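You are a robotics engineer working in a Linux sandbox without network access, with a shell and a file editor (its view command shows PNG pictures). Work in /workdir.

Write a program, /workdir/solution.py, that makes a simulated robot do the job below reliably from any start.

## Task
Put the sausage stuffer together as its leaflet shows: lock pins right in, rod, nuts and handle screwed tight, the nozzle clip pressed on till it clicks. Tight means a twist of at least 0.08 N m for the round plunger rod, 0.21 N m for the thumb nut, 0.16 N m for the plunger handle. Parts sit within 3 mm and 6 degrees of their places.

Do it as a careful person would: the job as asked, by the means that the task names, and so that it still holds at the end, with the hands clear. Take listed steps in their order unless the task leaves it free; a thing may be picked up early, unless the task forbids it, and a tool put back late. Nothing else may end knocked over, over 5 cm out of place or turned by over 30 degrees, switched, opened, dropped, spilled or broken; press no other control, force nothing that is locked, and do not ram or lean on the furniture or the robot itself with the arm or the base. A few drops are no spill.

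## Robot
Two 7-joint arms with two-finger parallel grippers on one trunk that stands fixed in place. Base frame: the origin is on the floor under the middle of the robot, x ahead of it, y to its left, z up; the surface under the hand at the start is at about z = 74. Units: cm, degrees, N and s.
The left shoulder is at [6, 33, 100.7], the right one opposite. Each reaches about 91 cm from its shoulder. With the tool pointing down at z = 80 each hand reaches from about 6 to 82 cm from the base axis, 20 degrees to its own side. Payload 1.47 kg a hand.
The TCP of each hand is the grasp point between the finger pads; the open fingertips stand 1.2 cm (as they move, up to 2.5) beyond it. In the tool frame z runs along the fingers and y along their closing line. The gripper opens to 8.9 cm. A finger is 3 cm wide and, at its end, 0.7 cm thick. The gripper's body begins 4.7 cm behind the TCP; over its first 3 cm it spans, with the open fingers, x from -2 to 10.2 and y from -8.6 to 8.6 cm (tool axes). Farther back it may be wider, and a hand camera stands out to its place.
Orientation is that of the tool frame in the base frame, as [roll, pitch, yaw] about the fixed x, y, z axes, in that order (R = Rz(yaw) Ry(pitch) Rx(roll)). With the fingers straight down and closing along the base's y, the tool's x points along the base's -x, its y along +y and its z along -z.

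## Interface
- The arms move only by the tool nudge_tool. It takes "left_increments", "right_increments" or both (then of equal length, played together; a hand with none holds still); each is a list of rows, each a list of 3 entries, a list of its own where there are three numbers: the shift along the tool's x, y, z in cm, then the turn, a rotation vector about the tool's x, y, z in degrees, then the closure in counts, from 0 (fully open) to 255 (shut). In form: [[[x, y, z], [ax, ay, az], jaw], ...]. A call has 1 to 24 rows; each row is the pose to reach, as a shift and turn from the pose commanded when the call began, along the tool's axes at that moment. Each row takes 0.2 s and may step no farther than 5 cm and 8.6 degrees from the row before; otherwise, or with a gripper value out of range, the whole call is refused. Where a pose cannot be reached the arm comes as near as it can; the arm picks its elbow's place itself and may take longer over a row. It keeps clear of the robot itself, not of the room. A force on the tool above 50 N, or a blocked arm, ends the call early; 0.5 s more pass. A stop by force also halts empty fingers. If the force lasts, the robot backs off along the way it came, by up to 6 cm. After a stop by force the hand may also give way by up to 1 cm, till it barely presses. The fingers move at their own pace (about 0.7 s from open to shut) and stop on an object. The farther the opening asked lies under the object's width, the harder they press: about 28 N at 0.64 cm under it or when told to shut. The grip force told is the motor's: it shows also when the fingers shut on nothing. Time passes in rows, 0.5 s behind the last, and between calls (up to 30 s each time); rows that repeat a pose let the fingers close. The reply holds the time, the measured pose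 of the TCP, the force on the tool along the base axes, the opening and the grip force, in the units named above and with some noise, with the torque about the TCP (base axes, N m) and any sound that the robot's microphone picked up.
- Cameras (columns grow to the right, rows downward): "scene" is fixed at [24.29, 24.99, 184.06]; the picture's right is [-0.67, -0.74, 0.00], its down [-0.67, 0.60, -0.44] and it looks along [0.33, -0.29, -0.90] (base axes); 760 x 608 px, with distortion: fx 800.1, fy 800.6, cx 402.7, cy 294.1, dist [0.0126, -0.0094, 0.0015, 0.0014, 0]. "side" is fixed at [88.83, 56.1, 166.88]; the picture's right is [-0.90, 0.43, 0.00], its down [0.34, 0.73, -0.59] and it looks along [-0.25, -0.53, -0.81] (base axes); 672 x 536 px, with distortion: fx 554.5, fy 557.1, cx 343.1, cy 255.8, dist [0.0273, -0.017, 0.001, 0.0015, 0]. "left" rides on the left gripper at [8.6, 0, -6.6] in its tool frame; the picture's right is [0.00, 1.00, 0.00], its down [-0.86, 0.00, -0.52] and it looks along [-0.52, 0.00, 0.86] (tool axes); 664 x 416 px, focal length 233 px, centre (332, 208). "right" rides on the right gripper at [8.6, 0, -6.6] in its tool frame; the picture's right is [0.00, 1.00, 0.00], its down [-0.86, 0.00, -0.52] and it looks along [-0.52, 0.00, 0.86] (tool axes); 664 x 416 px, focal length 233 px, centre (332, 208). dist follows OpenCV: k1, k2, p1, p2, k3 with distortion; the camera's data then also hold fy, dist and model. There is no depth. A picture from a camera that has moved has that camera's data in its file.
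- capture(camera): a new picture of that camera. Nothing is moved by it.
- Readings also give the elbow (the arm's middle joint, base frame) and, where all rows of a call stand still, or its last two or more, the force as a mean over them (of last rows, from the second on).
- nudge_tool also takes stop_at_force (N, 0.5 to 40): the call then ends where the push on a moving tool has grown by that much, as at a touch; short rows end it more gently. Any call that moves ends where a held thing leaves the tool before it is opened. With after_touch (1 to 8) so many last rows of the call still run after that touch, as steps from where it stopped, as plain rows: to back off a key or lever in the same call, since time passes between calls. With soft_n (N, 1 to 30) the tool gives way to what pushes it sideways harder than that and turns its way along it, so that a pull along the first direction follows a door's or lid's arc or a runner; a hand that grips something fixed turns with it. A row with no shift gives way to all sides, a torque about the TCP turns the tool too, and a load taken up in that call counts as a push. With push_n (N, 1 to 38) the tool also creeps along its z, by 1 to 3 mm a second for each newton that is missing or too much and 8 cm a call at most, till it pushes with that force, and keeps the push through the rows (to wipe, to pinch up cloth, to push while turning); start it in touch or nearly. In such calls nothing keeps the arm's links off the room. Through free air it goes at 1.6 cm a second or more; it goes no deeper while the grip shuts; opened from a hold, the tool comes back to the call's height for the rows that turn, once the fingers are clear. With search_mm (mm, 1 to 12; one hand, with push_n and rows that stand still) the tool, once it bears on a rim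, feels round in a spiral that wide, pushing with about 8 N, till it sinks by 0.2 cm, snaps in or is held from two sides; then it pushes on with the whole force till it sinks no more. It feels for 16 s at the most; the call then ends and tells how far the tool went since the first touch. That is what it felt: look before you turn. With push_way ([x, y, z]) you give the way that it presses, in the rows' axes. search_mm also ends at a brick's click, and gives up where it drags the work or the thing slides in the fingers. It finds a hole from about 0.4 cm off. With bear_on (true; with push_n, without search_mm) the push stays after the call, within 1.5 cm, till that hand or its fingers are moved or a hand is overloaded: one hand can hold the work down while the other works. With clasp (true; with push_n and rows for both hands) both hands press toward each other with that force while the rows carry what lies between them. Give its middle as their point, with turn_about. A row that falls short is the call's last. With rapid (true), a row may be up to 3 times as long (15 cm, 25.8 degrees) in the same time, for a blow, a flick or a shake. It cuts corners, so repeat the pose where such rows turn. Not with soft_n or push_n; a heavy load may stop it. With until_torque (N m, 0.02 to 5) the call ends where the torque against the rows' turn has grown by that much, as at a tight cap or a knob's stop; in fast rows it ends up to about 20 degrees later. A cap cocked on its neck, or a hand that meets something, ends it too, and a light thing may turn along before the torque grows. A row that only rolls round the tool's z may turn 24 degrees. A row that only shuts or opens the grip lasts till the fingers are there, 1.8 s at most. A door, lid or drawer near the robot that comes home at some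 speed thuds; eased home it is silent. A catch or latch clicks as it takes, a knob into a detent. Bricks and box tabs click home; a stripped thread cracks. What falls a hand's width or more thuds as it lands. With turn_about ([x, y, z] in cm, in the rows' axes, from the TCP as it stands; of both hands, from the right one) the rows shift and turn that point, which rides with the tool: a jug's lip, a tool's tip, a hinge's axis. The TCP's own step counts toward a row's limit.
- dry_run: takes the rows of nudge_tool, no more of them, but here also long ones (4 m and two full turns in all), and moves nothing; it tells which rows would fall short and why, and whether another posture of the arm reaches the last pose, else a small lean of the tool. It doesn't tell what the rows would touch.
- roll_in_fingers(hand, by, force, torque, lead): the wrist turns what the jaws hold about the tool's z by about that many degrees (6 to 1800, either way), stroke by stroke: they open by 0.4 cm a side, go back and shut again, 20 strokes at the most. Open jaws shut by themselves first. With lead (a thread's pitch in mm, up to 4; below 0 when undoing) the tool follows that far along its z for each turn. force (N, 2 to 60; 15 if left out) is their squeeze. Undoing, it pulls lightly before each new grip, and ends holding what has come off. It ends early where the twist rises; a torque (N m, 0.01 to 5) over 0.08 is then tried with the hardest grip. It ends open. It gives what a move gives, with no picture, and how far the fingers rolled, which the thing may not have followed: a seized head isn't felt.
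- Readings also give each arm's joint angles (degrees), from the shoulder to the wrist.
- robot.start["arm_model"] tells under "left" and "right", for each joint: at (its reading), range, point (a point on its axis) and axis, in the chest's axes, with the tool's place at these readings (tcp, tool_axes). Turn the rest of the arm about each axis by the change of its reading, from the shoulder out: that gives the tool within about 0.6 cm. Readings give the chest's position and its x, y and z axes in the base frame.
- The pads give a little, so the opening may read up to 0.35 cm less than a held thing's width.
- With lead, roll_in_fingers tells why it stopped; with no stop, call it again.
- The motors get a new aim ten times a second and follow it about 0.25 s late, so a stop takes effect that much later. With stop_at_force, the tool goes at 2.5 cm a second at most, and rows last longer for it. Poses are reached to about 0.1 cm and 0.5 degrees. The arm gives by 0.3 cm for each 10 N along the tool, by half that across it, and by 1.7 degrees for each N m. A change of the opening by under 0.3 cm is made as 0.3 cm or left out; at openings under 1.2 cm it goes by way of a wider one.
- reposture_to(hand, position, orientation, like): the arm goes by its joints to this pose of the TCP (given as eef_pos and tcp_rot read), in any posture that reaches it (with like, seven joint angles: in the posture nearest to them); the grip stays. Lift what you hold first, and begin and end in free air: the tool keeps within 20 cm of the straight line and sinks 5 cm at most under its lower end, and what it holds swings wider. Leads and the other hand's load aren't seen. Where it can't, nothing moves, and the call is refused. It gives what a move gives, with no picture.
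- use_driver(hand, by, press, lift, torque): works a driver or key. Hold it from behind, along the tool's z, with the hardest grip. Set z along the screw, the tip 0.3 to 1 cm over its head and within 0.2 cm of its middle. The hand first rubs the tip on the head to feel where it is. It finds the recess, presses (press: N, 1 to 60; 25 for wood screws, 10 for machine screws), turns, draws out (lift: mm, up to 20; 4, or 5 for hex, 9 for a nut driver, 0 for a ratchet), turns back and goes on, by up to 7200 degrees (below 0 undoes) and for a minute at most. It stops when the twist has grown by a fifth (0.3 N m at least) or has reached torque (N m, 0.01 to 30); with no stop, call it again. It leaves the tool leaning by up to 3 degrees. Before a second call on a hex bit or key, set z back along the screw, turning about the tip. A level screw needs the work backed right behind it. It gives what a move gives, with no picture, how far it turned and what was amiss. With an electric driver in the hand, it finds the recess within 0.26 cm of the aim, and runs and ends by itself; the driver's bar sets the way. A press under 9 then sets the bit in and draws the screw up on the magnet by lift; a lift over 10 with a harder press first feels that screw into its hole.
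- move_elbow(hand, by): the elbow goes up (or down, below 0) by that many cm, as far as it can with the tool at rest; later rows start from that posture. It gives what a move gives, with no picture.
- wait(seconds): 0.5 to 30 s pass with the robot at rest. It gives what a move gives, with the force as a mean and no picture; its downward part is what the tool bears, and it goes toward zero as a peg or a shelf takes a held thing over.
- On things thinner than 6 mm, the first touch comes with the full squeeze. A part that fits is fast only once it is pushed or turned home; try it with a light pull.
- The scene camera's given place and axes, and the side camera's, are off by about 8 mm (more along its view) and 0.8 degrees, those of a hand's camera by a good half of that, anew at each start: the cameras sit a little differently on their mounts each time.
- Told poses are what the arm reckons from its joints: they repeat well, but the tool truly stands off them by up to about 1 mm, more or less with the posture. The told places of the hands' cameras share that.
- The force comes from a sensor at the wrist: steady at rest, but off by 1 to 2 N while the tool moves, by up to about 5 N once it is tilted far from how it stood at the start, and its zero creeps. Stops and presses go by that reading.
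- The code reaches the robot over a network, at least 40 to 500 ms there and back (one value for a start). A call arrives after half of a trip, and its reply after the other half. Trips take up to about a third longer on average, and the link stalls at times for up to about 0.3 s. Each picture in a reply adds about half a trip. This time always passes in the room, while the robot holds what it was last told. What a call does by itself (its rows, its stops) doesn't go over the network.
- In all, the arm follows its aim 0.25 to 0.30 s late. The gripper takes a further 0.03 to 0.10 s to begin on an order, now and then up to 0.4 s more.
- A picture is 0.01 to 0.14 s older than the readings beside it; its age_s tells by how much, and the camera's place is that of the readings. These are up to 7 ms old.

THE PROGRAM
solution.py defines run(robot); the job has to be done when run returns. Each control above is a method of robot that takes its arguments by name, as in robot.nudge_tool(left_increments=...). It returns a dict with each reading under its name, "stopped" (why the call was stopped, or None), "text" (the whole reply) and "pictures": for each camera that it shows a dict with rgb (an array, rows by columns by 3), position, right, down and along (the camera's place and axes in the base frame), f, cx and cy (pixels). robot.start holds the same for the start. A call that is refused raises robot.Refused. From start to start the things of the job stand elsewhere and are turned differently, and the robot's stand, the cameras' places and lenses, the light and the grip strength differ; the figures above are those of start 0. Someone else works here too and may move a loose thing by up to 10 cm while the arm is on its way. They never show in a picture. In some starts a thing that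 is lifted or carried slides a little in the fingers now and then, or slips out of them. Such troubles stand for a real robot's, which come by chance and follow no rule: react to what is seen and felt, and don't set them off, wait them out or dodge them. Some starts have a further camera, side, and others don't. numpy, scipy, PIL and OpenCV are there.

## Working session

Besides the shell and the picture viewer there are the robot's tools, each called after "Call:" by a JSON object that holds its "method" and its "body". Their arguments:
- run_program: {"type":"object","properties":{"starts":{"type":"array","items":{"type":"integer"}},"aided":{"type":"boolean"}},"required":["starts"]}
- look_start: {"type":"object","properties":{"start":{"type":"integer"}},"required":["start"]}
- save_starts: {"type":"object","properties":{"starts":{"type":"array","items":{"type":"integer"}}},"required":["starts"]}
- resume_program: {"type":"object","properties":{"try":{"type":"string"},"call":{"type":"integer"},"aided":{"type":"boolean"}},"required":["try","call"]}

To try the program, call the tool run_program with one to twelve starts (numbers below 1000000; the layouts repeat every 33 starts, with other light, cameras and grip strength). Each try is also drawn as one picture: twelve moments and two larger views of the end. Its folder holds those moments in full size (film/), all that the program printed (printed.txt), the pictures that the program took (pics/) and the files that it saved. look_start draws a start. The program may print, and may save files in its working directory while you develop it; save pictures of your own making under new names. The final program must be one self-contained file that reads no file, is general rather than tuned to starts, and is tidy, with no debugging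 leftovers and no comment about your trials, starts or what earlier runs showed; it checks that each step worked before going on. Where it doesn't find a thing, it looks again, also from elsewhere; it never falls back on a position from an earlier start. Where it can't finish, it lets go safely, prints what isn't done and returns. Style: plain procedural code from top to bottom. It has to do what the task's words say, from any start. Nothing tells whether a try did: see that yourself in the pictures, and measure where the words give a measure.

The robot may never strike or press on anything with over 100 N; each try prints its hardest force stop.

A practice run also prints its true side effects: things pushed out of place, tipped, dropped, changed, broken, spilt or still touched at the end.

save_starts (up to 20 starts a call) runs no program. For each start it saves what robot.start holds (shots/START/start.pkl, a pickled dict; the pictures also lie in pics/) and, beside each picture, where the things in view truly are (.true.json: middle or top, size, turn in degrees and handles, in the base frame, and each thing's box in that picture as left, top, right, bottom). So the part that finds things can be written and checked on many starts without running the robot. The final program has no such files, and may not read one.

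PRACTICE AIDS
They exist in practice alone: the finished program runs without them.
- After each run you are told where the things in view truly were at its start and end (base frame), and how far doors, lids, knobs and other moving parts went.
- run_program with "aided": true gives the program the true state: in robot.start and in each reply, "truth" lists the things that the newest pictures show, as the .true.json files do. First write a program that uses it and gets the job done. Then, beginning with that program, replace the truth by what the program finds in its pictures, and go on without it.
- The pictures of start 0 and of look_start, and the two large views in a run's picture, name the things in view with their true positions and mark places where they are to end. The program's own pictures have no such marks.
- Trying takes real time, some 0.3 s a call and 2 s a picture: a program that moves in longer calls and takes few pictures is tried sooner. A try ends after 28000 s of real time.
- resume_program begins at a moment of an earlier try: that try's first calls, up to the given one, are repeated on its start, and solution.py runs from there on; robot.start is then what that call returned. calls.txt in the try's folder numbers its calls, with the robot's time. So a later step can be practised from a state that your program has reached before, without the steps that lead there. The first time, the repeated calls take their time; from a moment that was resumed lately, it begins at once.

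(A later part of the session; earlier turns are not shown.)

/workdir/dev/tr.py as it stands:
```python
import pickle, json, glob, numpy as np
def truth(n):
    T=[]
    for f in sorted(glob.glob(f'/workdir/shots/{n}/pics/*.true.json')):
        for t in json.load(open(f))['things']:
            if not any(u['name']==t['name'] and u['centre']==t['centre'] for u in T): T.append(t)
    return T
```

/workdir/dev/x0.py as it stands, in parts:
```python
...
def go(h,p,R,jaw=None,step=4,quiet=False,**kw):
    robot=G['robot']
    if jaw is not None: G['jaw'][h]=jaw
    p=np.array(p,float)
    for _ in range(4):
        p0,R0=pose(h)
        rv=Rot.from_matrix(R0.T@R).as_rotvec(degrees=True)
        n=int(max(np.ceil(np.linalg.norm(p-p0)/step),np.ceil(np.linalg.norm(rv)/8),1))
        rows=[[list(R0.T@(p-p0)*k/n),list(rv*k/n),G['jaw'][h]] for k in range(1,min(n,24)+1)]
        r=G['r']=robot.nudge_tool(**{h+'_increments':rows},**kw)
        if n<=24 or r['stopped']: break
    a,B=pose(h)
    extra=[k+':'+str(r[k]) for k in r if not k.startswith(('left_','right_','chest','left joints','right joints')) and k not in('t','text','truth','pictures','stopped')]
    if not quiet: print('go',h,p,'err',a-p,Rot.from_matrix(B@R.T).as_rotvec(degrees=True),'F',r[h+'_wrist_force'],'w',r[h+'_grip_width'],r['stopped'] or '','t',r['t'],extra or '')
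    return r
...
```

View /workdir/tmp/b.png

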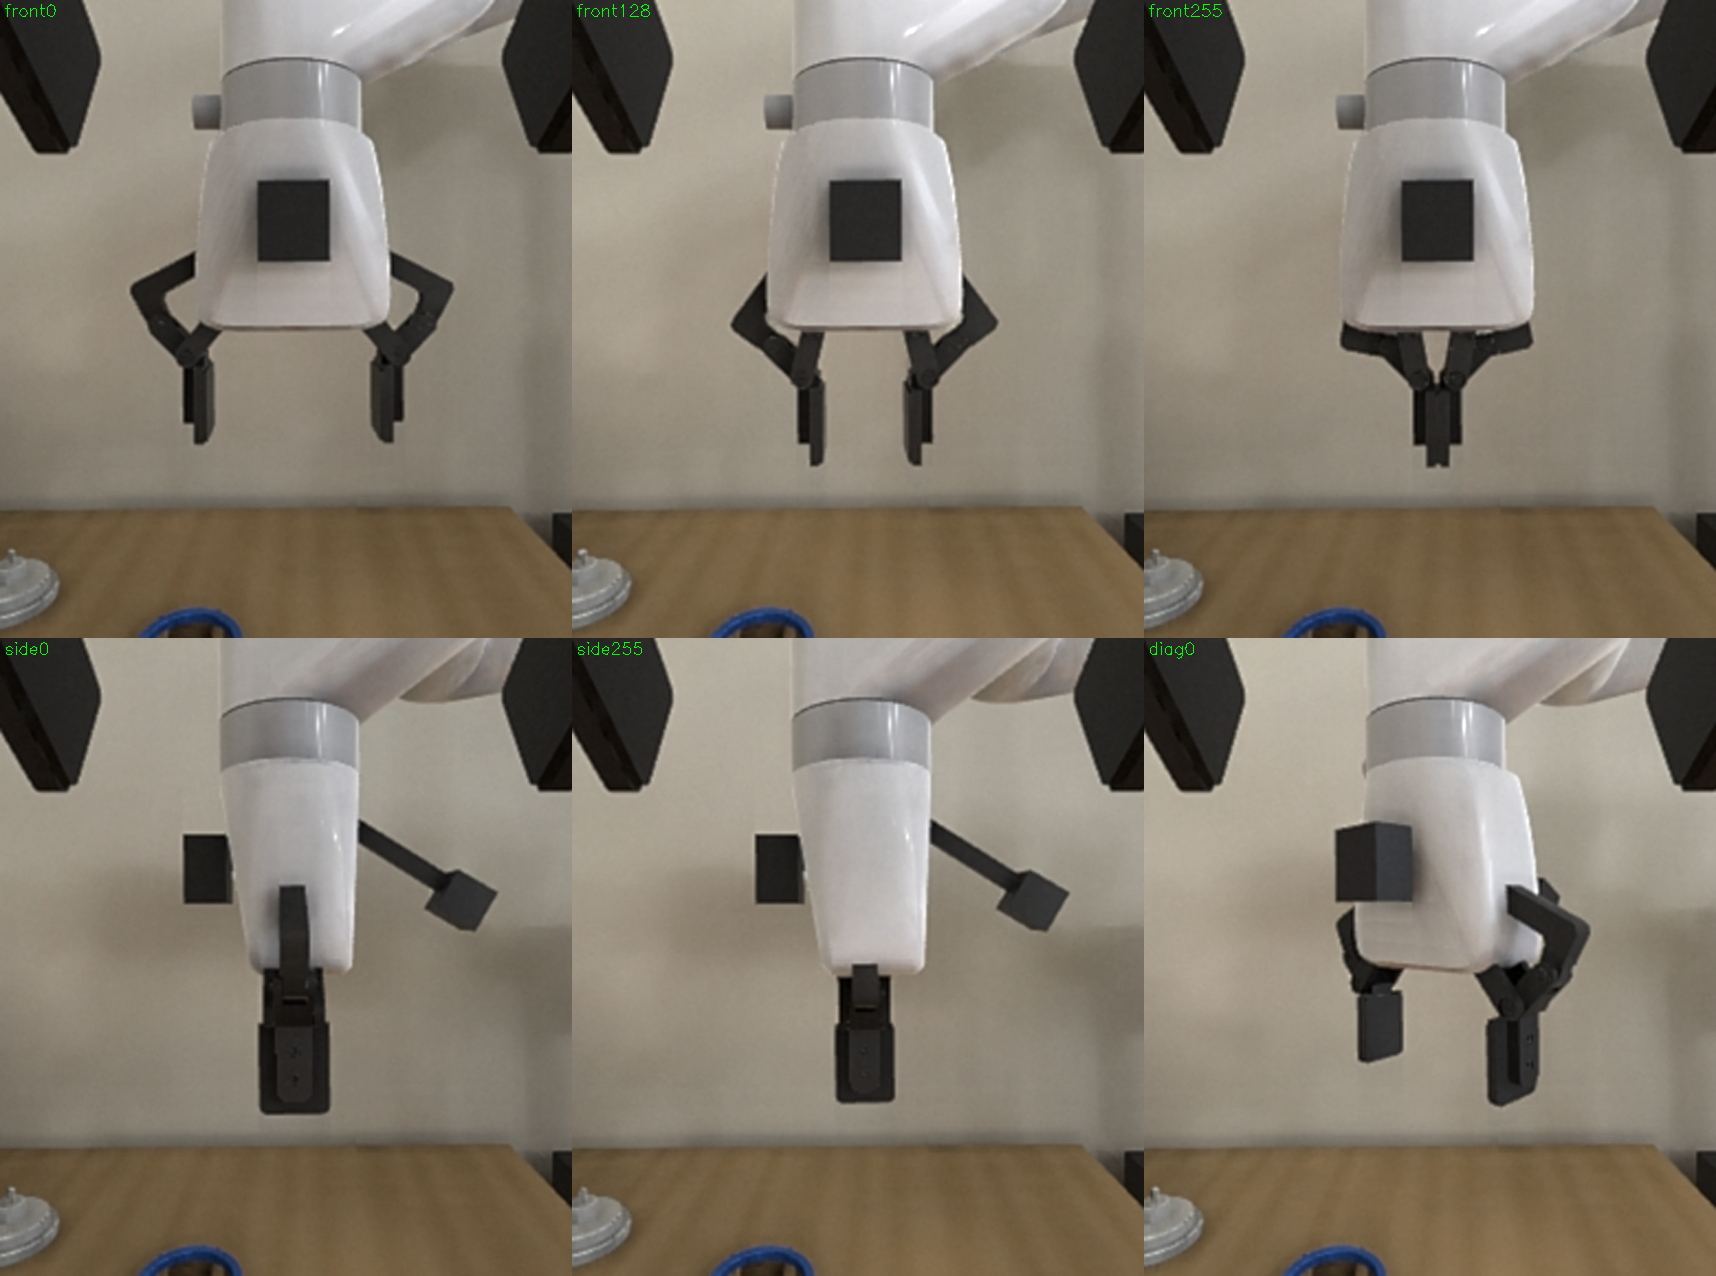

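View /workdir/tmp/a.png

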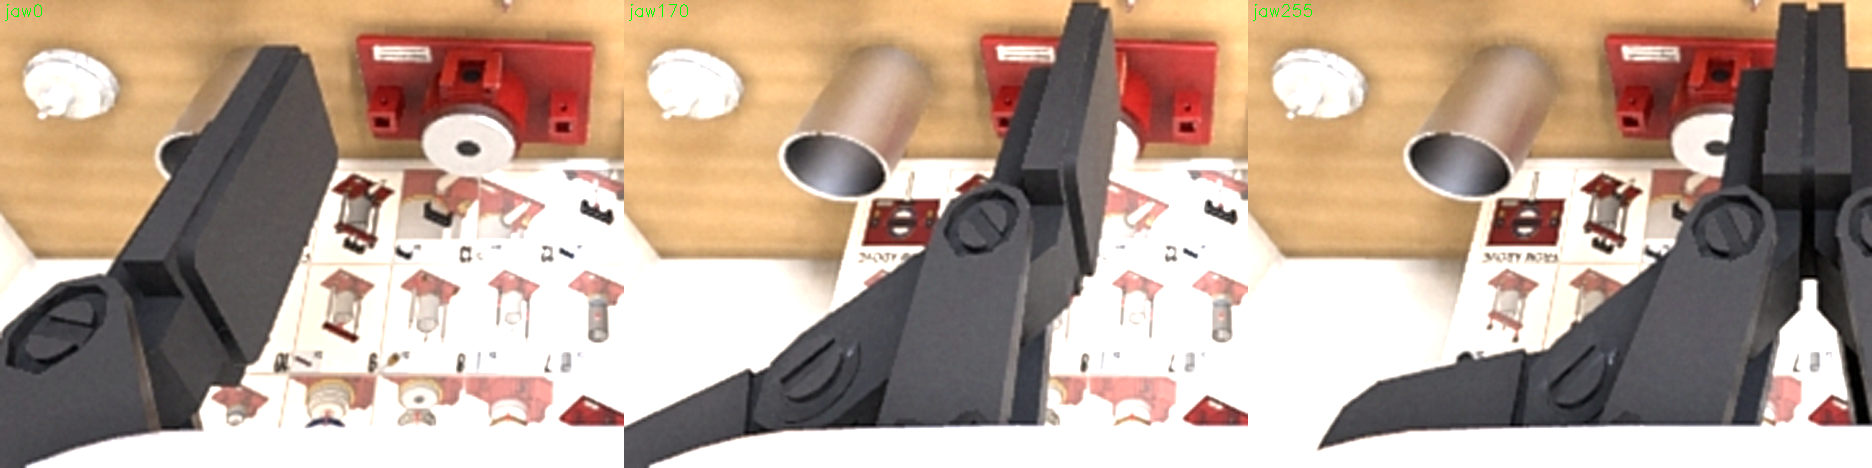

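```bash
cd /workdir; mkdir -p src; cat > src/00_head.py <<'E'
"""Assemble the sausage stuffer in the order of its leaflet.

Every part is described by a few boxes and tubes. The hand cameras find the parts by
fitting these shapes to the edges in their pictures, and the same shapes keep the
hands and arms clear of things. Units: cm, degrees, N. Poses are 4 x 4 matrices.
"""
import itertools

import cv2
import numpy as np
from scipy.spatial.transform import Rotation

HANDS = ("left", "right")
OTHER = {"left": "right", "right": "left"}
E
cat > src/10_geom.py <<'E'


# ---------------------------------------------------------------- poses

def shift(x=0.0, y=0.0, z=0.0):
    pose = np.eye(4)
    pose[:3, 3] = x, y, z
    return pose


def turn(x=0.0, y=0.0, z=0.0):
    """The pose that turns by a rotation vector."""
    pose = np.eye(4)
    angle = np.sqrt(x * x + y * y + z * z)
    if angle > 1e-9:
        cross = np.array([[0, -z, y], [z, 0, -x], [-y, x, 0]]) / angle
        angle = np.radians(angle)
        pose[:3, :3] += np.sin(angle) * cross + (1 - np.cos(angle)) * cross @ cross
    return pose


def inverse(pose):
    back = np.eye(4)
    back[:3, :3] = pose[:3, :3].T
    back[:3, 3] = -pose[:3, :3].T @ pose[:3, 3]
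    return back


def apply(pose, points):
    return np.asarray(points, float) @ pose[:3, :3].T + pose[:3, 3]


def stepped(pose, step):
    """A pose after a shift and a turn, six numbers along its own axes."""
    return pose @ shift(*step[:3]) @ turn(*step[3:])


def step_between(start, end):
    change = inverse(start) @ end
    return np.r_[change[:3, 3], Rotation.from_matrix(change[:3, :3]).as_rotvec(degrees=True)]


def unit(vectors):
    vectors = np.asarray(vectors, float)
    return vectors / (np.linalg.norm(vectors, axis=-1, keepdims=True) + 1e-12)


def heading(vector):
    return np.degrees(np.arctan2(vector[1], vector[0]))


def wrapped(angle, period=360.0):
    return (angle + period / 2) % period - period / 2


def angle_between(one, two):
    return np.degrees(np.arccos(np.clip(unit(one) @ unit(two), -1, 1)))


# ---------------------------------------------------------------- shapes
# A shape holds points on its edges and the solids it is made of. An edge point is a row of
# place, tangent, the normals of its two faces, the radius of its rounding, and its colour.
# A solid is a row of its inverse pose, half sizes, outer radius and bore radius.

STEEL, RED, YELLOW, BLUE, BLACK, WHITE = range(6)
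EDGE_STEP = 0.3


def edge_rows(place, tangent, first, second, radius, colour):
    rows = np.zeros((len(place), 14))
    rows[:, 0:3], rows[:, 3:6], rows[:, 6:9], rows[:, 9:12] = place, tangent, first, second
    rows[:, 12], rows[:, 13] = radius, colour
    return rows


def straight_edge(start, end, first, second, radius, colour):
    start, end = np.array(start, float), np.array(end, float)
    count = max(2, int(np.linalg.norm(end - start) / EDGE_STEP))
    share = (np.arange(count)[:, None] + 0.5) / count
    radius = np.interp(share[:, 0], (0, 1), np.broadcast_to(radius, 2))
    return edge_rows(start + share * (end - start), unit(end - start), first, second, radius, colour)


def round_edge(radius, height, side, face, colour):
    """A circle about z between a wall whose normal is side * outward and a level face."""
    count = max(14, int(2 * np.pi * radius / EDGE_STEP))
    angle = np.arange(count) * 2 * np.pi / count
    out = np.c_[np.cos(angle), np.sin(angle), np.zeros(count)]
    wall = side * out if side else (0, 0, face)
    return edge_rows(radius * out + (0, 0, height), np.cross((0, 0, 1), out), wall, (0, 0, face), 0, colour)


def shape(edges, middle=None, half=None, radius=99.0, bore=0.0):
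    solids = np.zeros((0, 17))
    if half is not None:
        solids = np.r_[shift(*-np.array(middle, float))[:3].ravel(), half, radius, bore][None]
    return {"edges": np.vstack(edges) if edges else np.zeros((0, 14)), "solids": solids}


def box(xs, ys, zs, colour=None, bevel=0.0):
    """A box between these limits. Without a colour it only takes up room."""
    limits = np.sort(np.array([xs, ys, zs], float))
    middle, half = limits.mean(1), np.diff(limits)[:, 0] / 2
    edges = []
    for along, one, two in itertools.product(range(3) if colour is not None else (), (-1, 1), (-1, 1)):
        axes = np.roll(np.eye(3), -along, 0) * [[1], [one], [two]]
        corner, reach = middle + (axes[1] + axes[2]) * (half - bevel), axes[0] * (half - bevel)
        edges.append(straight_edge(corner - reach, corner + reach, axes[1], axes[2], bevel, colour))
    return shape(edges, middle, half)


def tube(radius, low, high, colour=None, bore=0.0, top=None):
    """A cylinder about z; with top, a cone that ends at that radius."""
    top = radius if top is None else top
    edges = []
    if colour is not None:
        edges = [round_edge(radius, low, 1, -1, colour), round_edge(top, high, 1, 1, colour),
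                 straight_edge((0, 0, low), (0, 0, high), 0, 0, (radius, top), colour),
                 straight_edge((0, 0, high), (0, 0, low), 0, 0, (top, radius), colour)]
        if bore:
            edges += [round_edge(bore, low, -1, -1, colour), round_edge(bore, high, -1, 1, colour)]
    least = min(radius, top)
    return shape(edges, (0, 0, (low + high) / 2), (least, least, (high - low) / 2), least, bore)


def hexagon(flats, low, high, colour):
    """A six-sided prism about z with two corners on the y axis."""
    edges = []
    for angle in range(0, 360, 60):
        spin, side = turn(z=angle), flats / 2 / np.sqrt(3)
        face, next_face = spin[:3, 0], turn(z=angle + 60)[:3, 0]
        a, b, c, d = apply(spin, [(flats / 2, y, z) for z in (low, high) for y in (-side, side)])
        edges += [straight_edge(a, b, face, (0, 0, -1), 0, colour), straight_edge(c, d, face, (0, 0, 1), 0, colour),
                  straight_edge(b, d, face, next_face, 0, colour)]
    return shape(edges, (0, 0, (low + high) / 2), (flats / 2, flats / 2, (high - low) / 2), flats / 2)


def spot(radius, height=0.0, face=1):
    """The rim of a hole or a round mark on a face that looks along face * z."""
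    return shape([round_edge(radius, height, 0, face, STEEL)])


def patch(xs, ys, height):
    """The rim of a square hole or a label on a face that looks along z."""
    corners = [(xs[i], ys[j], height) for i, j in ((0, 0), (1, 0), (1, 1), (0, 1))]
    return shape([straight_edge(corners[k - 1], corners[k], (0, 0, 1), (0, 0, 1), 0, STEEL) for k in range(4)])


def moved_solids(solids, pose):
    solids = solids.copy()
    solids[:, :12] = (solids[:, :12].reshape(-1, 3, 4) @ inverse(pose)).reshape(-1, 12)
    return solids


def moved(model, pose):
    edges = model["edges"].copy()
    edges[:, :12] = (edges[:, :12].reshape(-1, 4, 3) @ pose[:3, :3].T).reshape(-1, 12)
    edges[:, :3] += pose[:3, 3]
    return {"edges": edges, "solids": moved_solids(model["solids"], pose)}


def joined(*models):
    return {key: np.vstack([model[key] for model in models]) for key in ("edges", "solids")}


def into_solids(solids, points):
    frames = solids[:, :12].reshape(-1, 3, 4)
    return frames[:, :, :3] @ np.asarray(points, float).T + frames[:, :, 3:]


def distances(solids, points):
    """How far each point is from the nearest solid; below zero inside."""
    if not len(solids):
        return np.full(len(points), 99.0)
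    local = into_solids(solids, points)
    radial = np.hypot(local[:, 0], local[:, 1])
    over = np.abs(local) - solids[:, 12:15, None]
    is_tube = solids[:, 15] < 99
    bore = np.where(solids[:, 16] > 0, solids[:, 16], -99)
    over[is_tube, 0] = np.maximum(radial - solids[:, 15, None], bore[:, None] - radial)[is_tube]
    over[is_tube, 1] = -99
    return (np.linalg.norm(np.maximum(over, 0), axis=1) + np.minimum(over.max(1), 0)).min(0)


def hidden(solids, eye, points, margin=0.04, beyond=1.0):
    """Which sight lines from the eye to the points pass through a solid."""
    if not len(solids) or not len(points):
        return np.zeros(len(points), bool)
    start = into_solids(solids, [eye])
    way = into_solids(solids, points) - start + 1e-9
    half = solids[:, 12:15, None] - margin
    one, two = (-half - start) / way, (half - start) / way
    enter = np.maximum(np.minimum(one, two).max(1), 0)
    leave = np.minimum(np.maximum(one, two).min(1), beyond)
    flat = way[:, 0] ** 2 + way[:, 1] ** 2
    middle = -(start[:, 0] * way[:, 0] + start[:, 1] * way[:, 1]) / flat
    miss = start[:, 0] ** 2 + start[:, 1] ** 2 - middle ** 2 * flat
    outer = np.sqrt(np.maximum((solids[:, 15, None] - margin) ** 2 - miss, 0) / flat)
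    inner = np.sqrt(np.maximum((solids[:, 16, None] + margin) ** 2 - miss, 0) / flat)
    enter, leave = np.maximum(enter, middle - outer), np.minimum(leave, middle + outer)
    in_bore = (solids[:, 16, None] > 0) & (enter > middle - inner) & (leave < middle + inner)
    return ((enter < leave) & ~in_bore).any(0)
E
cat > dev/col.py <<'E'
import sys; sys.path.insert(0,'dev')
from tr import *
import cv2
np.set_printoptions(precision=2,suppress=True,linewidth=170)
# colour statistics of parts in the hand pictures, relative to the wood
out={}
W=[]
for n in list(range(36))+[66,67,68,69]:
    s=pickle.load(open(f'shots/{n}/start.pkl','rb'))
    for h in ('left','right'):
        p=s['pictures'][h]; rgb=cv2.GaussianBlur(p['rgb'].astype(np.float32),(0,0),0.7)
        def px(P):
            d=np.array(P)-p['position']; z=d@p['along']; return p['cx']+p['f']*(d@p['right'])/z, p['cy']+p['f']*(d@p['down'])/z
        L=np.log(rgb+6); F=np.dstack([L[...,0]-L[...,1],L[...,1]-L[...,2],L[...,1]])
        w=np.median(F[60:230,200:460].reshape(-1,3),0); W.append(w)
        for t in json.load(open(f'shots/{n}/pics/000_{h}.true.json'))['things']:
            if 'box' not in t: continue
            l,tp,r,b=t['box']
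            if b>250 or l<5 or r>660: continue
            c=F[tp:b,l:r].reshape(-1,3)-w
            k={'red crossbar':c[:,0],'yellow gasket':c[:,1],'lock pin':c[:,1],'blue seal':-c[:,0],'thumb nut':-c[:,2],'plunger handle':-c[:,2],'nozzle clip':-c[:,2],'white nozzle':c[:,2]-c[:,1]}.get(t['name'])
            if k is None: continue
            out.setdefault(t['name'],[]).append(np.median(c[k>np.percentile(k,80)],0))
W=np.array(W); print('wood',np.percentile(W,[0,10,50,90,100],axis=0).T)
for k,v in out.items(): print(k,len(v),np.percentile(np.array(v),[0,10,50,90,100],axis=0).T.round(2).tolist())
E
python3 dev/col.py
```

```text
wood [[0.05 0.15 0.19 0.23 0.33]
 [0.26 0.29 0.33 0.37 0.42]
 [4.02 4.18 4.39 4.6  4.77]]
lock pin 155 [[0.07, 0.11, 0.15, 0.21, 0.28], [0.57, 0.66, 0.79, 0.92, 1.12], [-0.9, -0.64, -0.4, -0.16, 0.08]]
red crossbar 42 [[0.66, 0.68, 0.77, 0.83, 0.85], [-0.27, -0.24, -0.2, -0.14, -0.08], [-1.65, -1.51, -1.24, -0.86, -0.8]]
thumb nut 160 [[-0.19, -0.16, -0.12, -0.07, -0.04], [-0.34, -0.31, -0.27, -0.18, -0.12], [-1.57, -1.42, -1.25, -1.07, -0.93]]
nozzle clip 72 [[-0.18, -0.15, -0.08, -0.04, -0.0], [-0.34, -0.3, -0.22, -0.14, -0.1], [-1.63, -1.47, -1.13, -0.96, -0.79]]
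yellow gasket 77 [[0.09, 0.1, 0.11, 0.12, 0.13], [0.71, 0.74, 0.82, 0.9, 1.08], [-0.44, -0.23, -0.01, 0.1, 0.25]]
blue seal 74 [[-0.71, -0.69, -0.62, -0.56, -0.51], [-0.89, -0.87, -0.84, -0.81, -0.79], [-0.96, -0.81, -0.51, -0.38, -0.25]]
plunger handle 45 [[-0.15, -0.14, -0.11, -0.05, -0.03], [-0.31, -0.28, -0.24, -0.17, -0.12], [-1.69, -1.51, -1.24, -1.07, -0.91]]
white nozzle 30 [[-0.19, -0.18, -0.18, -0.16, -0.16], [-0.31, -0.31, -0.3, -0.29, -0.27], [0.44, 0.47, 0.59, 0.69, 0.73]]
```

```bash
cd /workdir; cat > dev/e.py <<'E'
import pickle,glob,numpy as np
from scipy.spatial.transform import Rotation as Rot
np.set_printoptions(precision=3,suppress=True,linewidth=170)
for run in ('004_start2','005_start5'):
  D={'left':[],'right':[]}
  for f in sorted(glob.glob(f'runs/{run}/*.pkl')):
    d=pickle.load(open(f,'rb')); h=d['cam']
    if h not in D: continue
    r=d['r'];p=d['pic']
    R=Rot.from_euler('xyz',r[h+'_tcp_rot'],degrees=True).as_matrix()
    C=np.c_[p['right'],p['down'],p['along']]
    D[h].append(np.r_[R.T@(p['position']-r[h+'_eef_pos']),(R.T@C).T.ravel()])
  for h in D:
    if D[h]: a=np.array(D[h]); print(run,h,len(a),np.median(a,0),a.std(0)[:6])
D={'left':[],'right':[]}
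for n in range(33):
    r=pickle.load(open(f'shots/{n}/start.pkl','rb'))
    for h in D:
        p=r['pictures'][h]
        R=Rot.from_euler('xyz',r[h+'_tcp_rot'],degrees=True).as_matrix()
        C=np.c_[p['right'],p['down'],p['along']]
        D[h].append(np.r_[R.T@(p['position']-r[h+'_eef_pos']),(R.T@C).T.ravel()])
for h in D: a=np.array(D[h]); print(h,np.mean(a,0),a.std(0)[:6])
E
python3 dev/e.py
```

```text
004_start2 left 49 [ 8.566 -0.025 -6.6   -0.     1.    -0.    -0.856 -0.    -0.517 -0.517  0.     0.856] [0.064 0.05  0.03  0.001 0.    0.001]
004_start2 right 20 [ 8.609 -0.027 -6.603 -0.     1.     0.    -0.856 -0.    -0.517 -0.517  0.     0.856] [0.027 0.035 0.023 0.001 0.    0.001]
005_start5 left 9 [ 8.723  0.029 -6.701  0.     1.     0.001 -0.857  0.001 -0.516 -0.516 -0.001  0.857] [0.003 0.003 0.004 0.    0.    0.   ]
left [ 8.633  0.013 -6.599  0.     1.    -0.    -0.856 -0.    -0.517 -0.517  0.     0.856] [0.083 0.087 0.057 0.001 0.    0.001]
right [ 8.634  0.006 -6.607  0.     1.     0.    -0.856  0.    -0.517 -0.517  0.     0.856] [0.052 0.045 0.048 0.001 0.    0.001]
```

```bash
cd /workdir; cat > src/30_vision.py <<'E'


# ---------------------------------------------------------------- pictures
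# A view holds a hand camera's picture, the tool's pose and the opening when it was taken.

MOUNT = shift(8.62, 0, -6.6) @ turn(y=-31.1) @ turn(z=90)
mounts = {hand: MOUNT for hand in HANDS}
wood_tints = {}


def ramp(values, zero, one):
    return np.clip((values - zero) / (one - zero), 0, 1)


def tints(rgb):
    """Red over green, green over blue and brightness, all as logarithms."""
    logs = np.log(cv2.GaussianBlur(rgb.astype(np.float32), (0, 0), 0.6) + 6)
    return logs[..., 0] - logs[..., 1], logs[..., 1] - logs[..., 2], logs[..., 1]


def learn_wood(hand, picture):
    """The bench fills most of the first picture; all colours are judged against it."""
    warm, yellow, _ = (plane[40:230, 130:530].ravel() for plane in tints(picture["rgb"]))
    tint = np.median(warm), np.median(yellow)
    for width in (0.15, 0.1, 0.06):
        near = np.hypot(warm - tint[0], yellow - tint[1]) < width
        tint = np.median(warm[near]), np.median(yellow[near])
    wood_tints[hand] = tint


def colour_maps(hand, rgb):
    """For each colour of the kit, how much each pixel looks like it."""
    warm, yellow, light = tints(rgb)
    warm, yellow = warm - wood_tints[hand][0], yellow - wood_tints[hand][1]
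    wood = (np.hypot(warm, yellow) < 0.11).astype(np.float32)
    level = np.median(light[wood > 0]) if wood.sum() > 500 else np.percentile(light, 70)
    total, weight = (cv2.resize(cv2.GaussianBlur(cv2.resize(plane, (42, 26), interpolation=cv2.INTER_AREA), (0, 0), 3),
                                wood.shape[::-1]) for plane in (wood * light, wood))
    light = light - (total + 0.05 * level) / (weight + 0.05)
    red = ramp(warm, 0.15, 0.55) * ramp(yellow, 0.4, 0.15)
    blue = ramp(-warm - yellow, 0.7, 1.2)
    black = ramp(-light - yellow, 0.6, 1.3) * ramp(warm, 0.3, 0.12) * (1 - blue)
    white = ramp(-yellow, 0.1, 0.26) * ramp(light, -0.35, 0.05) * ramp(warm, 0.15, 0) * (1 - blue)
    return np.dstack([0 * red, red, ramp(yellow, 0.15, 0.65), blue, black, white]).astype(np.float32)


def make_view(hand, picture, tool, width):
    rgb = cv2.GaussianBlur(picture["rgb"].astype(np.float32), (0, 0), 0.5)
    shades = np.dstack([rgb.mean(2), 1.6 * (rgb[..., 0] - rgb[..., 1]), 1.6 * (rgb[..., 1] - rgb[..., 2])])
    return {"hand": hand, "tool": tool, "width": width, "shades": shades, "colours": colour_maps(hand, picture["rgb"]),
            "f": picture["f"], "centre": np.array([picture["cx"], picture["cy"]]) - 0.5}


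def camera_of(view):
    return view["tool"] @ mounts[view["hand"]]


def pixels_of(view, seen):
    """The pixels of points that are given in the camera's axes."""
    return view["centre"] + view["f"] * seen[..., :2] / np.maximum(seen[..., 2:], 0.1)


def sample(image, pixels):
    flat = pixels.reshape(len(pixels), -1, 2).astype(np.float32)
    values = cv2.remap(image, flat, None, cv2.INTER_LINEAR, borderMode=cv2.BORDER_REPLICATE)
    return values.reshape(pixels.shape[:-1] + image.shape[2:])


def outline(view, model, pose, others, camera=None, thin=1):
    """The model's edge points that the camera can see, with their outward normals in the picture."""
    into_camera = inverse(camera_of(view) if camera is None else camera) @ pose
    eye = inverse(into_camera)[:3, 3]
    edges = model["edges"][::thin]
    sight = unit(eye - edges[:, :3])
    first, second = (edges[:, 6:9] * sight).sum(1), (edges[:, 9:12] * sight).sum(1)
    smooth = ~edges[:, 6:12].any(1)
    rim = smooth | ((first > 0) != (second > 0))
    keep = rim | ((np.minimum(first, second) > 0.15) & (edges[:, 12] < 0.12))
    edges, sight, rim, smooth = edges[keep], sight[keep], rim[keep], smooth[keep]
    faces = edges[:, 6:9] + edges[:, 9:12]
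    out = unit(np.cross(edges[:, 3:6], sight))
    out[(out * faces).sum(1) < 0] *= -1
    points = edges[:, :3] + edges[:, 12:13] * np.where(rim[:, None], out, unit(faces))
    seen = apply(into_camera, points)
    pixels = pixels_of(view, seen)
    along = pixels_of(view, apply(into_camera, points + 0.01 * edges[:, 3:6])) - pixels
    normals = unit(along[:, ::-1] * (1, -1))
    normals[(normals * (pixels_of(view, apply(into_camera, points + 0.01 * out)) - pixels)).sum(1) < 0] *= -1
    keep = (seen[:, 2] > 1) & (pixels > 4).all(1) & (pixels < np.array(view["shades"].shape[1::-1]) - 5).all(1)
    keep &= np.linalg.norm(np.cross(edges[:, 3:6], sight), axis=1) > 0.25
    keep[keep] = ~hidden(model["solids"], eye, points[keep] + 0.03 * sight[keep])
    keep[keep] = ~hidden(moved_solids(others, inverse(pose)), eye, points[keep] + 0.2 * sight[keep], margin=-0.03)
    free = rim.copy()
    free[keep] &= ~hidden(model["solids"], eye, points[keep] + 0.12 * out[keep], beyond=3)
    return {"points": points[keep], "pixels": pixels[keep], "normals": normals[keep], "free": free[keep],
            "colour": np.where(free, edges[:, 13], STEEL)[keep].astype(int)}


def match_edges(view, edge, reach):
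    """For each edge point, where along its normal the picture has an edge, and how clear that is."""
    offsets = np.arange(-reach - 2, reach + 2.1, 0.5)
    across = edge["normals"][:, None, ::-1] * (1, -1)
    line = edge["pixels"][:, None] + offsets[:, None] * edge["normals"][:, None]
    shades = sum(sample(view["shades"], line + side * across) for side in (-1.2, 0, 1.2)) / 3
    slope = np.linalg.norm(shades[:, 2:] - shades[:, :-2], axis=2)
    peak = (slope[:, 3:-3] >= slope[:, 2:-4]) & (slope[:, 3:-3] > slope[:, 4:-2])
    sharp = slope[:, 3:-3] - 0.35 * (slope[:, :-6] + slope[:, 6:])
    clear = np.maximum(sharp, 0) / (shades[:, 4:-4, 0] + 12)
    clear = clear / (clear + 0.06)
    for colour in set(edge["colour"]) - {STEEL}:
        rows = edge["colour"] == colour
        likeness = sample(np.ascontiguousarray(view["colours"][..., colour]), line[rows])
        clear[rows] *= 0.3 + 0.9 * np.clip(likeness[:, :-8] - likeness[:, 8:], -0.2, 0.8)
    best = (peak * clear * np.exp(-0.5 * (offsets[4:-4] / reach) ** 2)).argmax(1)
    rows = np.arange(len(best))
    before, at, after = (slope[rows, best + k] for k in (2, 3, 4))
    fine = np.clip(0.25 * (after - before) / np.maximum(2 * at - before - after, 1e-6), -0.25, 0.25)
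    return offsets[4:-4][best] + fine, (peak * clear)[rows, best]


def fit(scenes, spread, reaches=(6, 4, 3, 2, 2)):
    """Find the numbers that bring modelled edges onto the pictured ones.

    scenes(numbers) lists (view, camera, model, pose, other solids); the numbers are expected
    within their spread of zero. Returns them, the share of edges met, and their count.
    """
    spread = np.asarray(spread, float)
    numbers, share, count = np.zeros(len(spread)), 0.0, 0
    for reach in reaches:
        now = scenes(numbers)
        nudged = [scenes(numbers + 1e-3 * row) for row in np.eye(len(spread))]
        slopes, misses, weights = [], [], []
        for index, (view, camera, model, pose, others) in enumerate(now):
            edge = outline(view, model, pose, others, camera)
            if len(edge["points"]) < 4:
                continue
            miss, clear = match_edges(view, edge, reach)
            moves = [pixels_of(view, apply(inverse(scene[index][1]) @ scene[index][3], edge["points"])) - edge["pixels"]
                     for scene in nudged]
            slopes.append((np.array(moves) * edge["normals"]).sum(2).T / 1e-3)
            misses.append(miss)
            weights.append(clear ** 2)
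        if not slopes:
            return numbers, 0.0, 0
        slopes, misses, weights = np.vstack(slopes), np.hstack(misses), np.hstack(weights)
        step = np.zeros(len(spread))
        for scale in np.linspace(reach, max(0.5, reach / 5), 5):
            trust = weights / (1 + ((misses - slopes @ step) / scale) ** 2) ** 2
            step = np.linalg.solve((slopes.T * trust) @ slopes + np.diag(spread ** -2), slopes.T @ (trust * misses) - numbers / spread ** 2)
        numbers = numbers + step
        share = np.mean(ramp(np.sqrt(weights), 0.15, 0.5) * ramp(abs(misses - slopes @ step), 1.6, 0.8))
        count = len(misses)
    return numbers, share, count
E
cat > dev/models0.py <<'E'
FRONT = turn(y=-90)   # z of a sub-shape looks along -x
def fingertip(width): return 1.2 + np.sqrt(5.5**2 - (width/2 - 0.9)**2) - 4.204
def m_base(d):
    P=[box((d['px0'],d['px0']+13.2),(-10.8,10.8),(0,d['ph']),RED,d['pb']),
       tube(d['pr'],d['ph'],d['pz'],RED), tube(4.0,d['pz'],7.4-d['ch'],STEEL), tube(4.0,7.4-d['ch'],7.4,None,top=d['dr']), spot(d['dr'],7.4), spot(d['sp'],7.4),
       patch((d['lx0'],d['lx1']),(d['ly0'],d['ly1']),d['ph'])]
    for s in (-1,1):
        y=s*d['sy']; o=d['so']; i=d['si']
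        P+=[box((-o,o),(y-o,y+o),(d['ph'],d['sz']),RED),patch((-i,i),(y-i,y+i),d['sz']),moved(spot(d['hr'],o),shift(0,y,d['hz'])@FRONT)]
        P+=[box((d['x2'],d['x3']),(s*d['u'],s*d['w']),(d['z0'],d['z1']),RED),box((d['x1'],d['x2']),(s*d['v'],s*d['w']),(d['z0'],d['z1']),RED)]
    P+=[box((d['x0'],d['x1']),(-d['w'],d['w']),(d['ph'],d['z1']),RED),box((d['x1'],d['x3']),(-d['w'],d['w']),(d['ph'],d['z0']),RED),moved(spot(d['or'],-d['x1']),shift(0,0,d['oz'])@FRONT)]
    return joined(*P)
D_base=dict(px0=-7.2,ph=1.0,pb=0.25,pr=4.7,pz=5.8,ch=0.25,dr=3.75,sp=1.0,lx0=-6.6,lx1=-4.6,ly0=-9.4,ly1=-4.2,sy=8.2,so=1.2,si=0.75,sz=4.0,hr=0.35,hz=2.8,x0=-4.2,x1=-5.0,x2=-5.6,x3=-6.2,u=1.4,v=1.9,w=2.45,z0=1.8,z1=5.5,**{'or':1.0},oz=3.7)
def m_fingers(d,width):
    t=fingertip(width)+d['tip']
    P=[]
    for s in (-1,1):
        y=width/2+d['gap']
        P+=[box((-d['fw'],d['fw']),(s*y,s*(y+d['ft'])),(t-d['fl'],t),BLACK),box((-0.8,0.8),(s*(y+0.6),s*(y+1.3)),(t-4,t-0.9)),box((-1.45,1.45),(s*(y+0.2),s*(y+1.7)),(t-7,t-3.6))]
    return joined(*P)
D_fing=dict(tip=0,gap=0,fw=1.5,ft=0.6,fl=4.0)
E
cat > dev/meas.py <<'E'
import sys,pickle,glob,json,time
for f in ('src/00_head.py','src/10_geom.py','src/30_vision.py','dev/models0.py'): exec(open('/workdir/'+f).read())
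np.set_printoptions(precision=3,suppress=True,linewidth=170)
def load(f,src='tcp'):
    d=pickle.load(open(f,'rb')); h=d['cam']; p=d['pic']; r=d['r']
    C=np.eye(4); C[:3,:3]=Rotation.from_matrix(np.c_[p['right'],p['down'],p['along']]).as_matrix(); C[:3,3]=p['position']
    T=C@inverse(MOUNT)
    if src=='tcp': T[:3,3]=r[h+'_eef_pos']
    v=make_view(h,p,T,r[h+'_grip_width']); v['rgb']=p['rgb']; v['name']=f.split('/')[-1][:-4]; v['truth']=d['truth']
    return v
def hand_solids(v): return moved_solids(joined(m_fingers(D_fing,v['width']),box((-2,2.8),(-5.2,5.2),(-15,-4.8)))['solids'],v['tool'])
def overlay(items,out='tmp/a.png',cols=3,size=560,rot=True,gain=1.5):
    tiles=[]
    for v,model,pose,others in items:
        e=outline(v,model,pose,others)
        if len(e['pixels'])<4: continue
        miss,cl=match_edges(v,e,2)
        lo=e['pixels'].min(0)-12; hi=e['pixels'].max(0)+12; s=size/max(hi-lo); 
        hh=int((hi-lo)[1]*s)
        M=np.array([[s,0,-lo[0]*s],[0,s,-lo[1]*s]])
        im=cv2.convertScaleAbs(cv2.warpAffine(v['rgb'][:,:,::-1],M,(size,hh),flags=cv2.INTER_CUBIC),alpha=gain)
        for q,m,c in zip(e['pixels'],miss,cl):
            cv2.circle(im,tuple(((q-lo)*s*4).astype(int)),4,(0,255,0) if abs(m)<1 and c>0.25 else (255,255,0),-1,cv2.LINE_AA,2)
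        if rot: im=im[::-1,::-1].copy()
        cv2.putText(im,v.get('name',''),(4,16),0,0.5,(0,255,255),1); tiles.append(im)
    rows=[]
    for i in range(0,len(tiles),cols):
        r=tiles[i:i+cols]; H=max(t.shape[0] for t in r)
        r=[cv2.copyMakeBorder(t,0,H-t.shape[0],0,0,0) for t in r]; r+=[r[0]*0]*(cols-len(r)); rows.append(np.hstack(r))
    cv2.imwrite(out,np.vstack(rows))
def bundle(groups,dims,fixed=(),cal=(),reaches=(6,5,4,3,3,2,2,2),dspread=0.3,jitter=0.0):
    """groups: dict(views, build(dims,view)->model, pose, spread, held). Fits poses, mounts and dims."""
    keys=[k for k in dims if k not in fixed]; d0=dict(dims)
    allv=list({id(v):v for g in groups for v in g['views']}.values()); vi={id(v):i for i,v in enumerate(allv)}
    nG=len(groups); o1=6*nG; o2=o1+6*len(cal); o3=o2+len(keys); n=o3+(3*len(allv) if jitter else 0)
    spread=np.r_[np.hstack([g['spread'] for g in groups]),np.tile([.5,.5,.5,.6,.6,.6],len(cal)),np.full(len(keys),dspread),np.full(n-o3,jitter)]+1e-6
    x=np.zeros(n); m0=dict(mounts)
    def cam(v,x):
        m=m0[v['hand']]
        if v['hand'] in cal: k=o1+6*cal.index(v['hand']); m=stepped(m,x[k:k+6])
        return tool(v,x)@m
    def tool(v,x): return shift(*x[o3+3*vi[id(v)]:][:3])@v['tool'] if jitter else v['tool']
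    def pose(gi,v,x):
        g=groups[gi]; P=stepped(g['pose'],x[6*gi:6*gi+6])
        return tool(v,x)@P if g.get('held') else P
    def dd(x): return {**d0,**{k:d0[k]+x[o2+i] for i,k in enumerate(keys)}}
    for reach in reaches:
        J=[];Rr=[];W=[]
        for gi,g in enumerate(groups):
            cache={}
            for v in g['views']:
                ck=v['width'] if g.get('held') else 0
                if ck not in cache:
                    m=g['build'](dd(x),v); ds={}
                    for i,k in enumerate(keys):
                        if k not in g['keys']: continue
                        for eps in (1e-4,-1e-4):
                            y=x.copy(); y[o2+i]+=eps; m2=g['build'](dd(y),v)
                            if m2['edges'].shape==m['edges'].shape: ds[i]=(m2['edges']-m['edges'])/eps; break
                    cache[ck]=m,ds
                m,ds=cache[ck]
                mm=dict(m); mm['edges']=m['edges'].copy(); mm['edges'][:,13]+=10*np.arange(len(m['edges']))
                oth=np.zeros((0,17)) if g.get('bare') else hand_solids(v)
                P=pose(gi,v,x); C=cam(v,x)
                e=outline(v,m,P,oth,C)
                if len(e['points'])<4: continue
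                from scipy.spatial import cKDTree
                # recover which edge row each point came from
                E=m['edges']; idx=np.array([np.argmin(abs(np.linalg.norm(E[:,:3]-p,axis=1)-E[:,12])+abs(((p-E[:,:3])*E[:,3:6]).sum(1))) for p in e['points']])
                miss,cl=match_edges(v,e,reach); j=np.zeros((len(miss),n))
                f=lambda C,P,pts: ((pixels_of(v,apply(inverse(C)@P,pts))-e['pixels'])*e['normals']).sum(1)/1e-3
                cols=list(range(6*gi,6*gi+6))+list(range(o1,o2))+([o3+3*vi[id(v)]+k for k in range(3)] if jitter else [])
                for k in cols:
                    y=x.copy(); y[k]+=1e-3; j[:,k]=f(cam(v,y),pose(gi,v,y),e['points'])
                off=unit(e['points']-E[idx,:3])
                for i,dE in ds.items(): j[:,o2+i]=f(C,P,e['points']+1e-3*(dE[idx,:3]+dE[idx,12:13]*off))
                J.append(j);Rr.append(miss);W.append(cl**2)
        J=np.vstack(J);Rr=np.hstack(Rr);W=np.hstack(W); st=np.zeros(n)
        for sc in np.linspace(reach,max(.5,reach/5),5):
            t=W/(1+((Rr-J@st)/sc)**2)**2
            H=(J.T*t)@J+np.diag(spread**-2); st=np.linalg.solve(H,J.T@(t*Rr)-x/spread**2)
        x+=st
    res=Rr-J@st
    print('n',len(res),'inl',round(np.mean((abs(res)<1)&(W>.06)),3),'rms',round(np.sqrt(np.sum(t*res**2)/t.sum()),3))
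    for gi,g in enumerate(groups): g['pose']=stepped(g['pose'],x[6*gi:6*gi+6])
    for i,h in enumerate(cal): mounts[h]=stepped(m0[h],x[o1+6*i:o1+6*i+6]); print('mount',h,step_between(MOUNT,mounts[h]))
    if jitter: print('jitter rms',x[o3:].reshape(-1,3).std(0))
    dims.update(dd(x))
    return x[o3:].reshape(-1,3)
def show(d): print({k:round(float(v),3) for k,v in d.items()})
E
cat > dev/meas1.py <<'E'
exec(open('/workdir/dev/meas.py').read())
s=pickle.load(open('shots/2/start.pkl','rb'))
for h in HANDS: learn_wood(h,s['pictures'][h])
R='runs/004_start2/'
V=[load(R+f'base{k}.pkl',sys.argv[1]) for k in (0,2,3,4,5,6,7)]
pose=shift(70.1,8,74)@turn(z=-2)@shift(0.6,0,0)
g=dict(views=V,build=lambda d,v:m_base(d),keys=D_base,pose=pose,spread=[1,1,0,0,0,2])
bundle([g],D_base,fixed=list(D_base),cal=['left'],reaches=(14,10,8,6,5,4))
bundle([g],D_base,cal=['left'],reaches=(6,5,4,3,3,2,2,2),jitter=0.05); show(D_base); print(g['pose'][:3,3],heading(g['pose'][:3,0]))
overlay([(v,m_base(D_base),g['pose'],hand_solids(v)) for v in V[1:]],cols=2,size=900)
E
time python3 dev/meas1.py tcp
```

```text
n 5401 inl 0.36 rms 0.589
mount left [-0.07   0.4   -0.598  1.571  1.434 -3.034]
n 5177 inl 0.882 rms 0.196
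mount left [ 0.189  0.12  -0.315  0.117  0.052 -0.207]
jitter rms [0.018 0.02  0.021]
{'px0': -6.563, 'ph': 1.511, 'pb': 0.694, 'pr': 4.684, 'pz': 5.984, 'ch': 0.232, 'dr': 3.796, 'sp': 1.071, 'lx0': -6.101, 'lx1': -4.458, 'ly0': -9.104, 'ly1': -4.076, 'sy': 8.184, 'so': 1.2, 'si': 0.725, 'sz': 4.769, 'hr': 0.312, 'hz': 3.572, 'x0': -4.003, 'x1': -5.005, 'x2': -5.522, 'x3': -5.998, 'u': 1.244, 'v': 1.899, 'w': 2.383, 'z0': 1.531, 'z1': 5.689, 'or': 0.863, 'oz': 3.783}
[70.056  8.037 74.   ] -2.213568575004362
real	0m9.444s
user	0m10.303s
sys	0m0.140s
```

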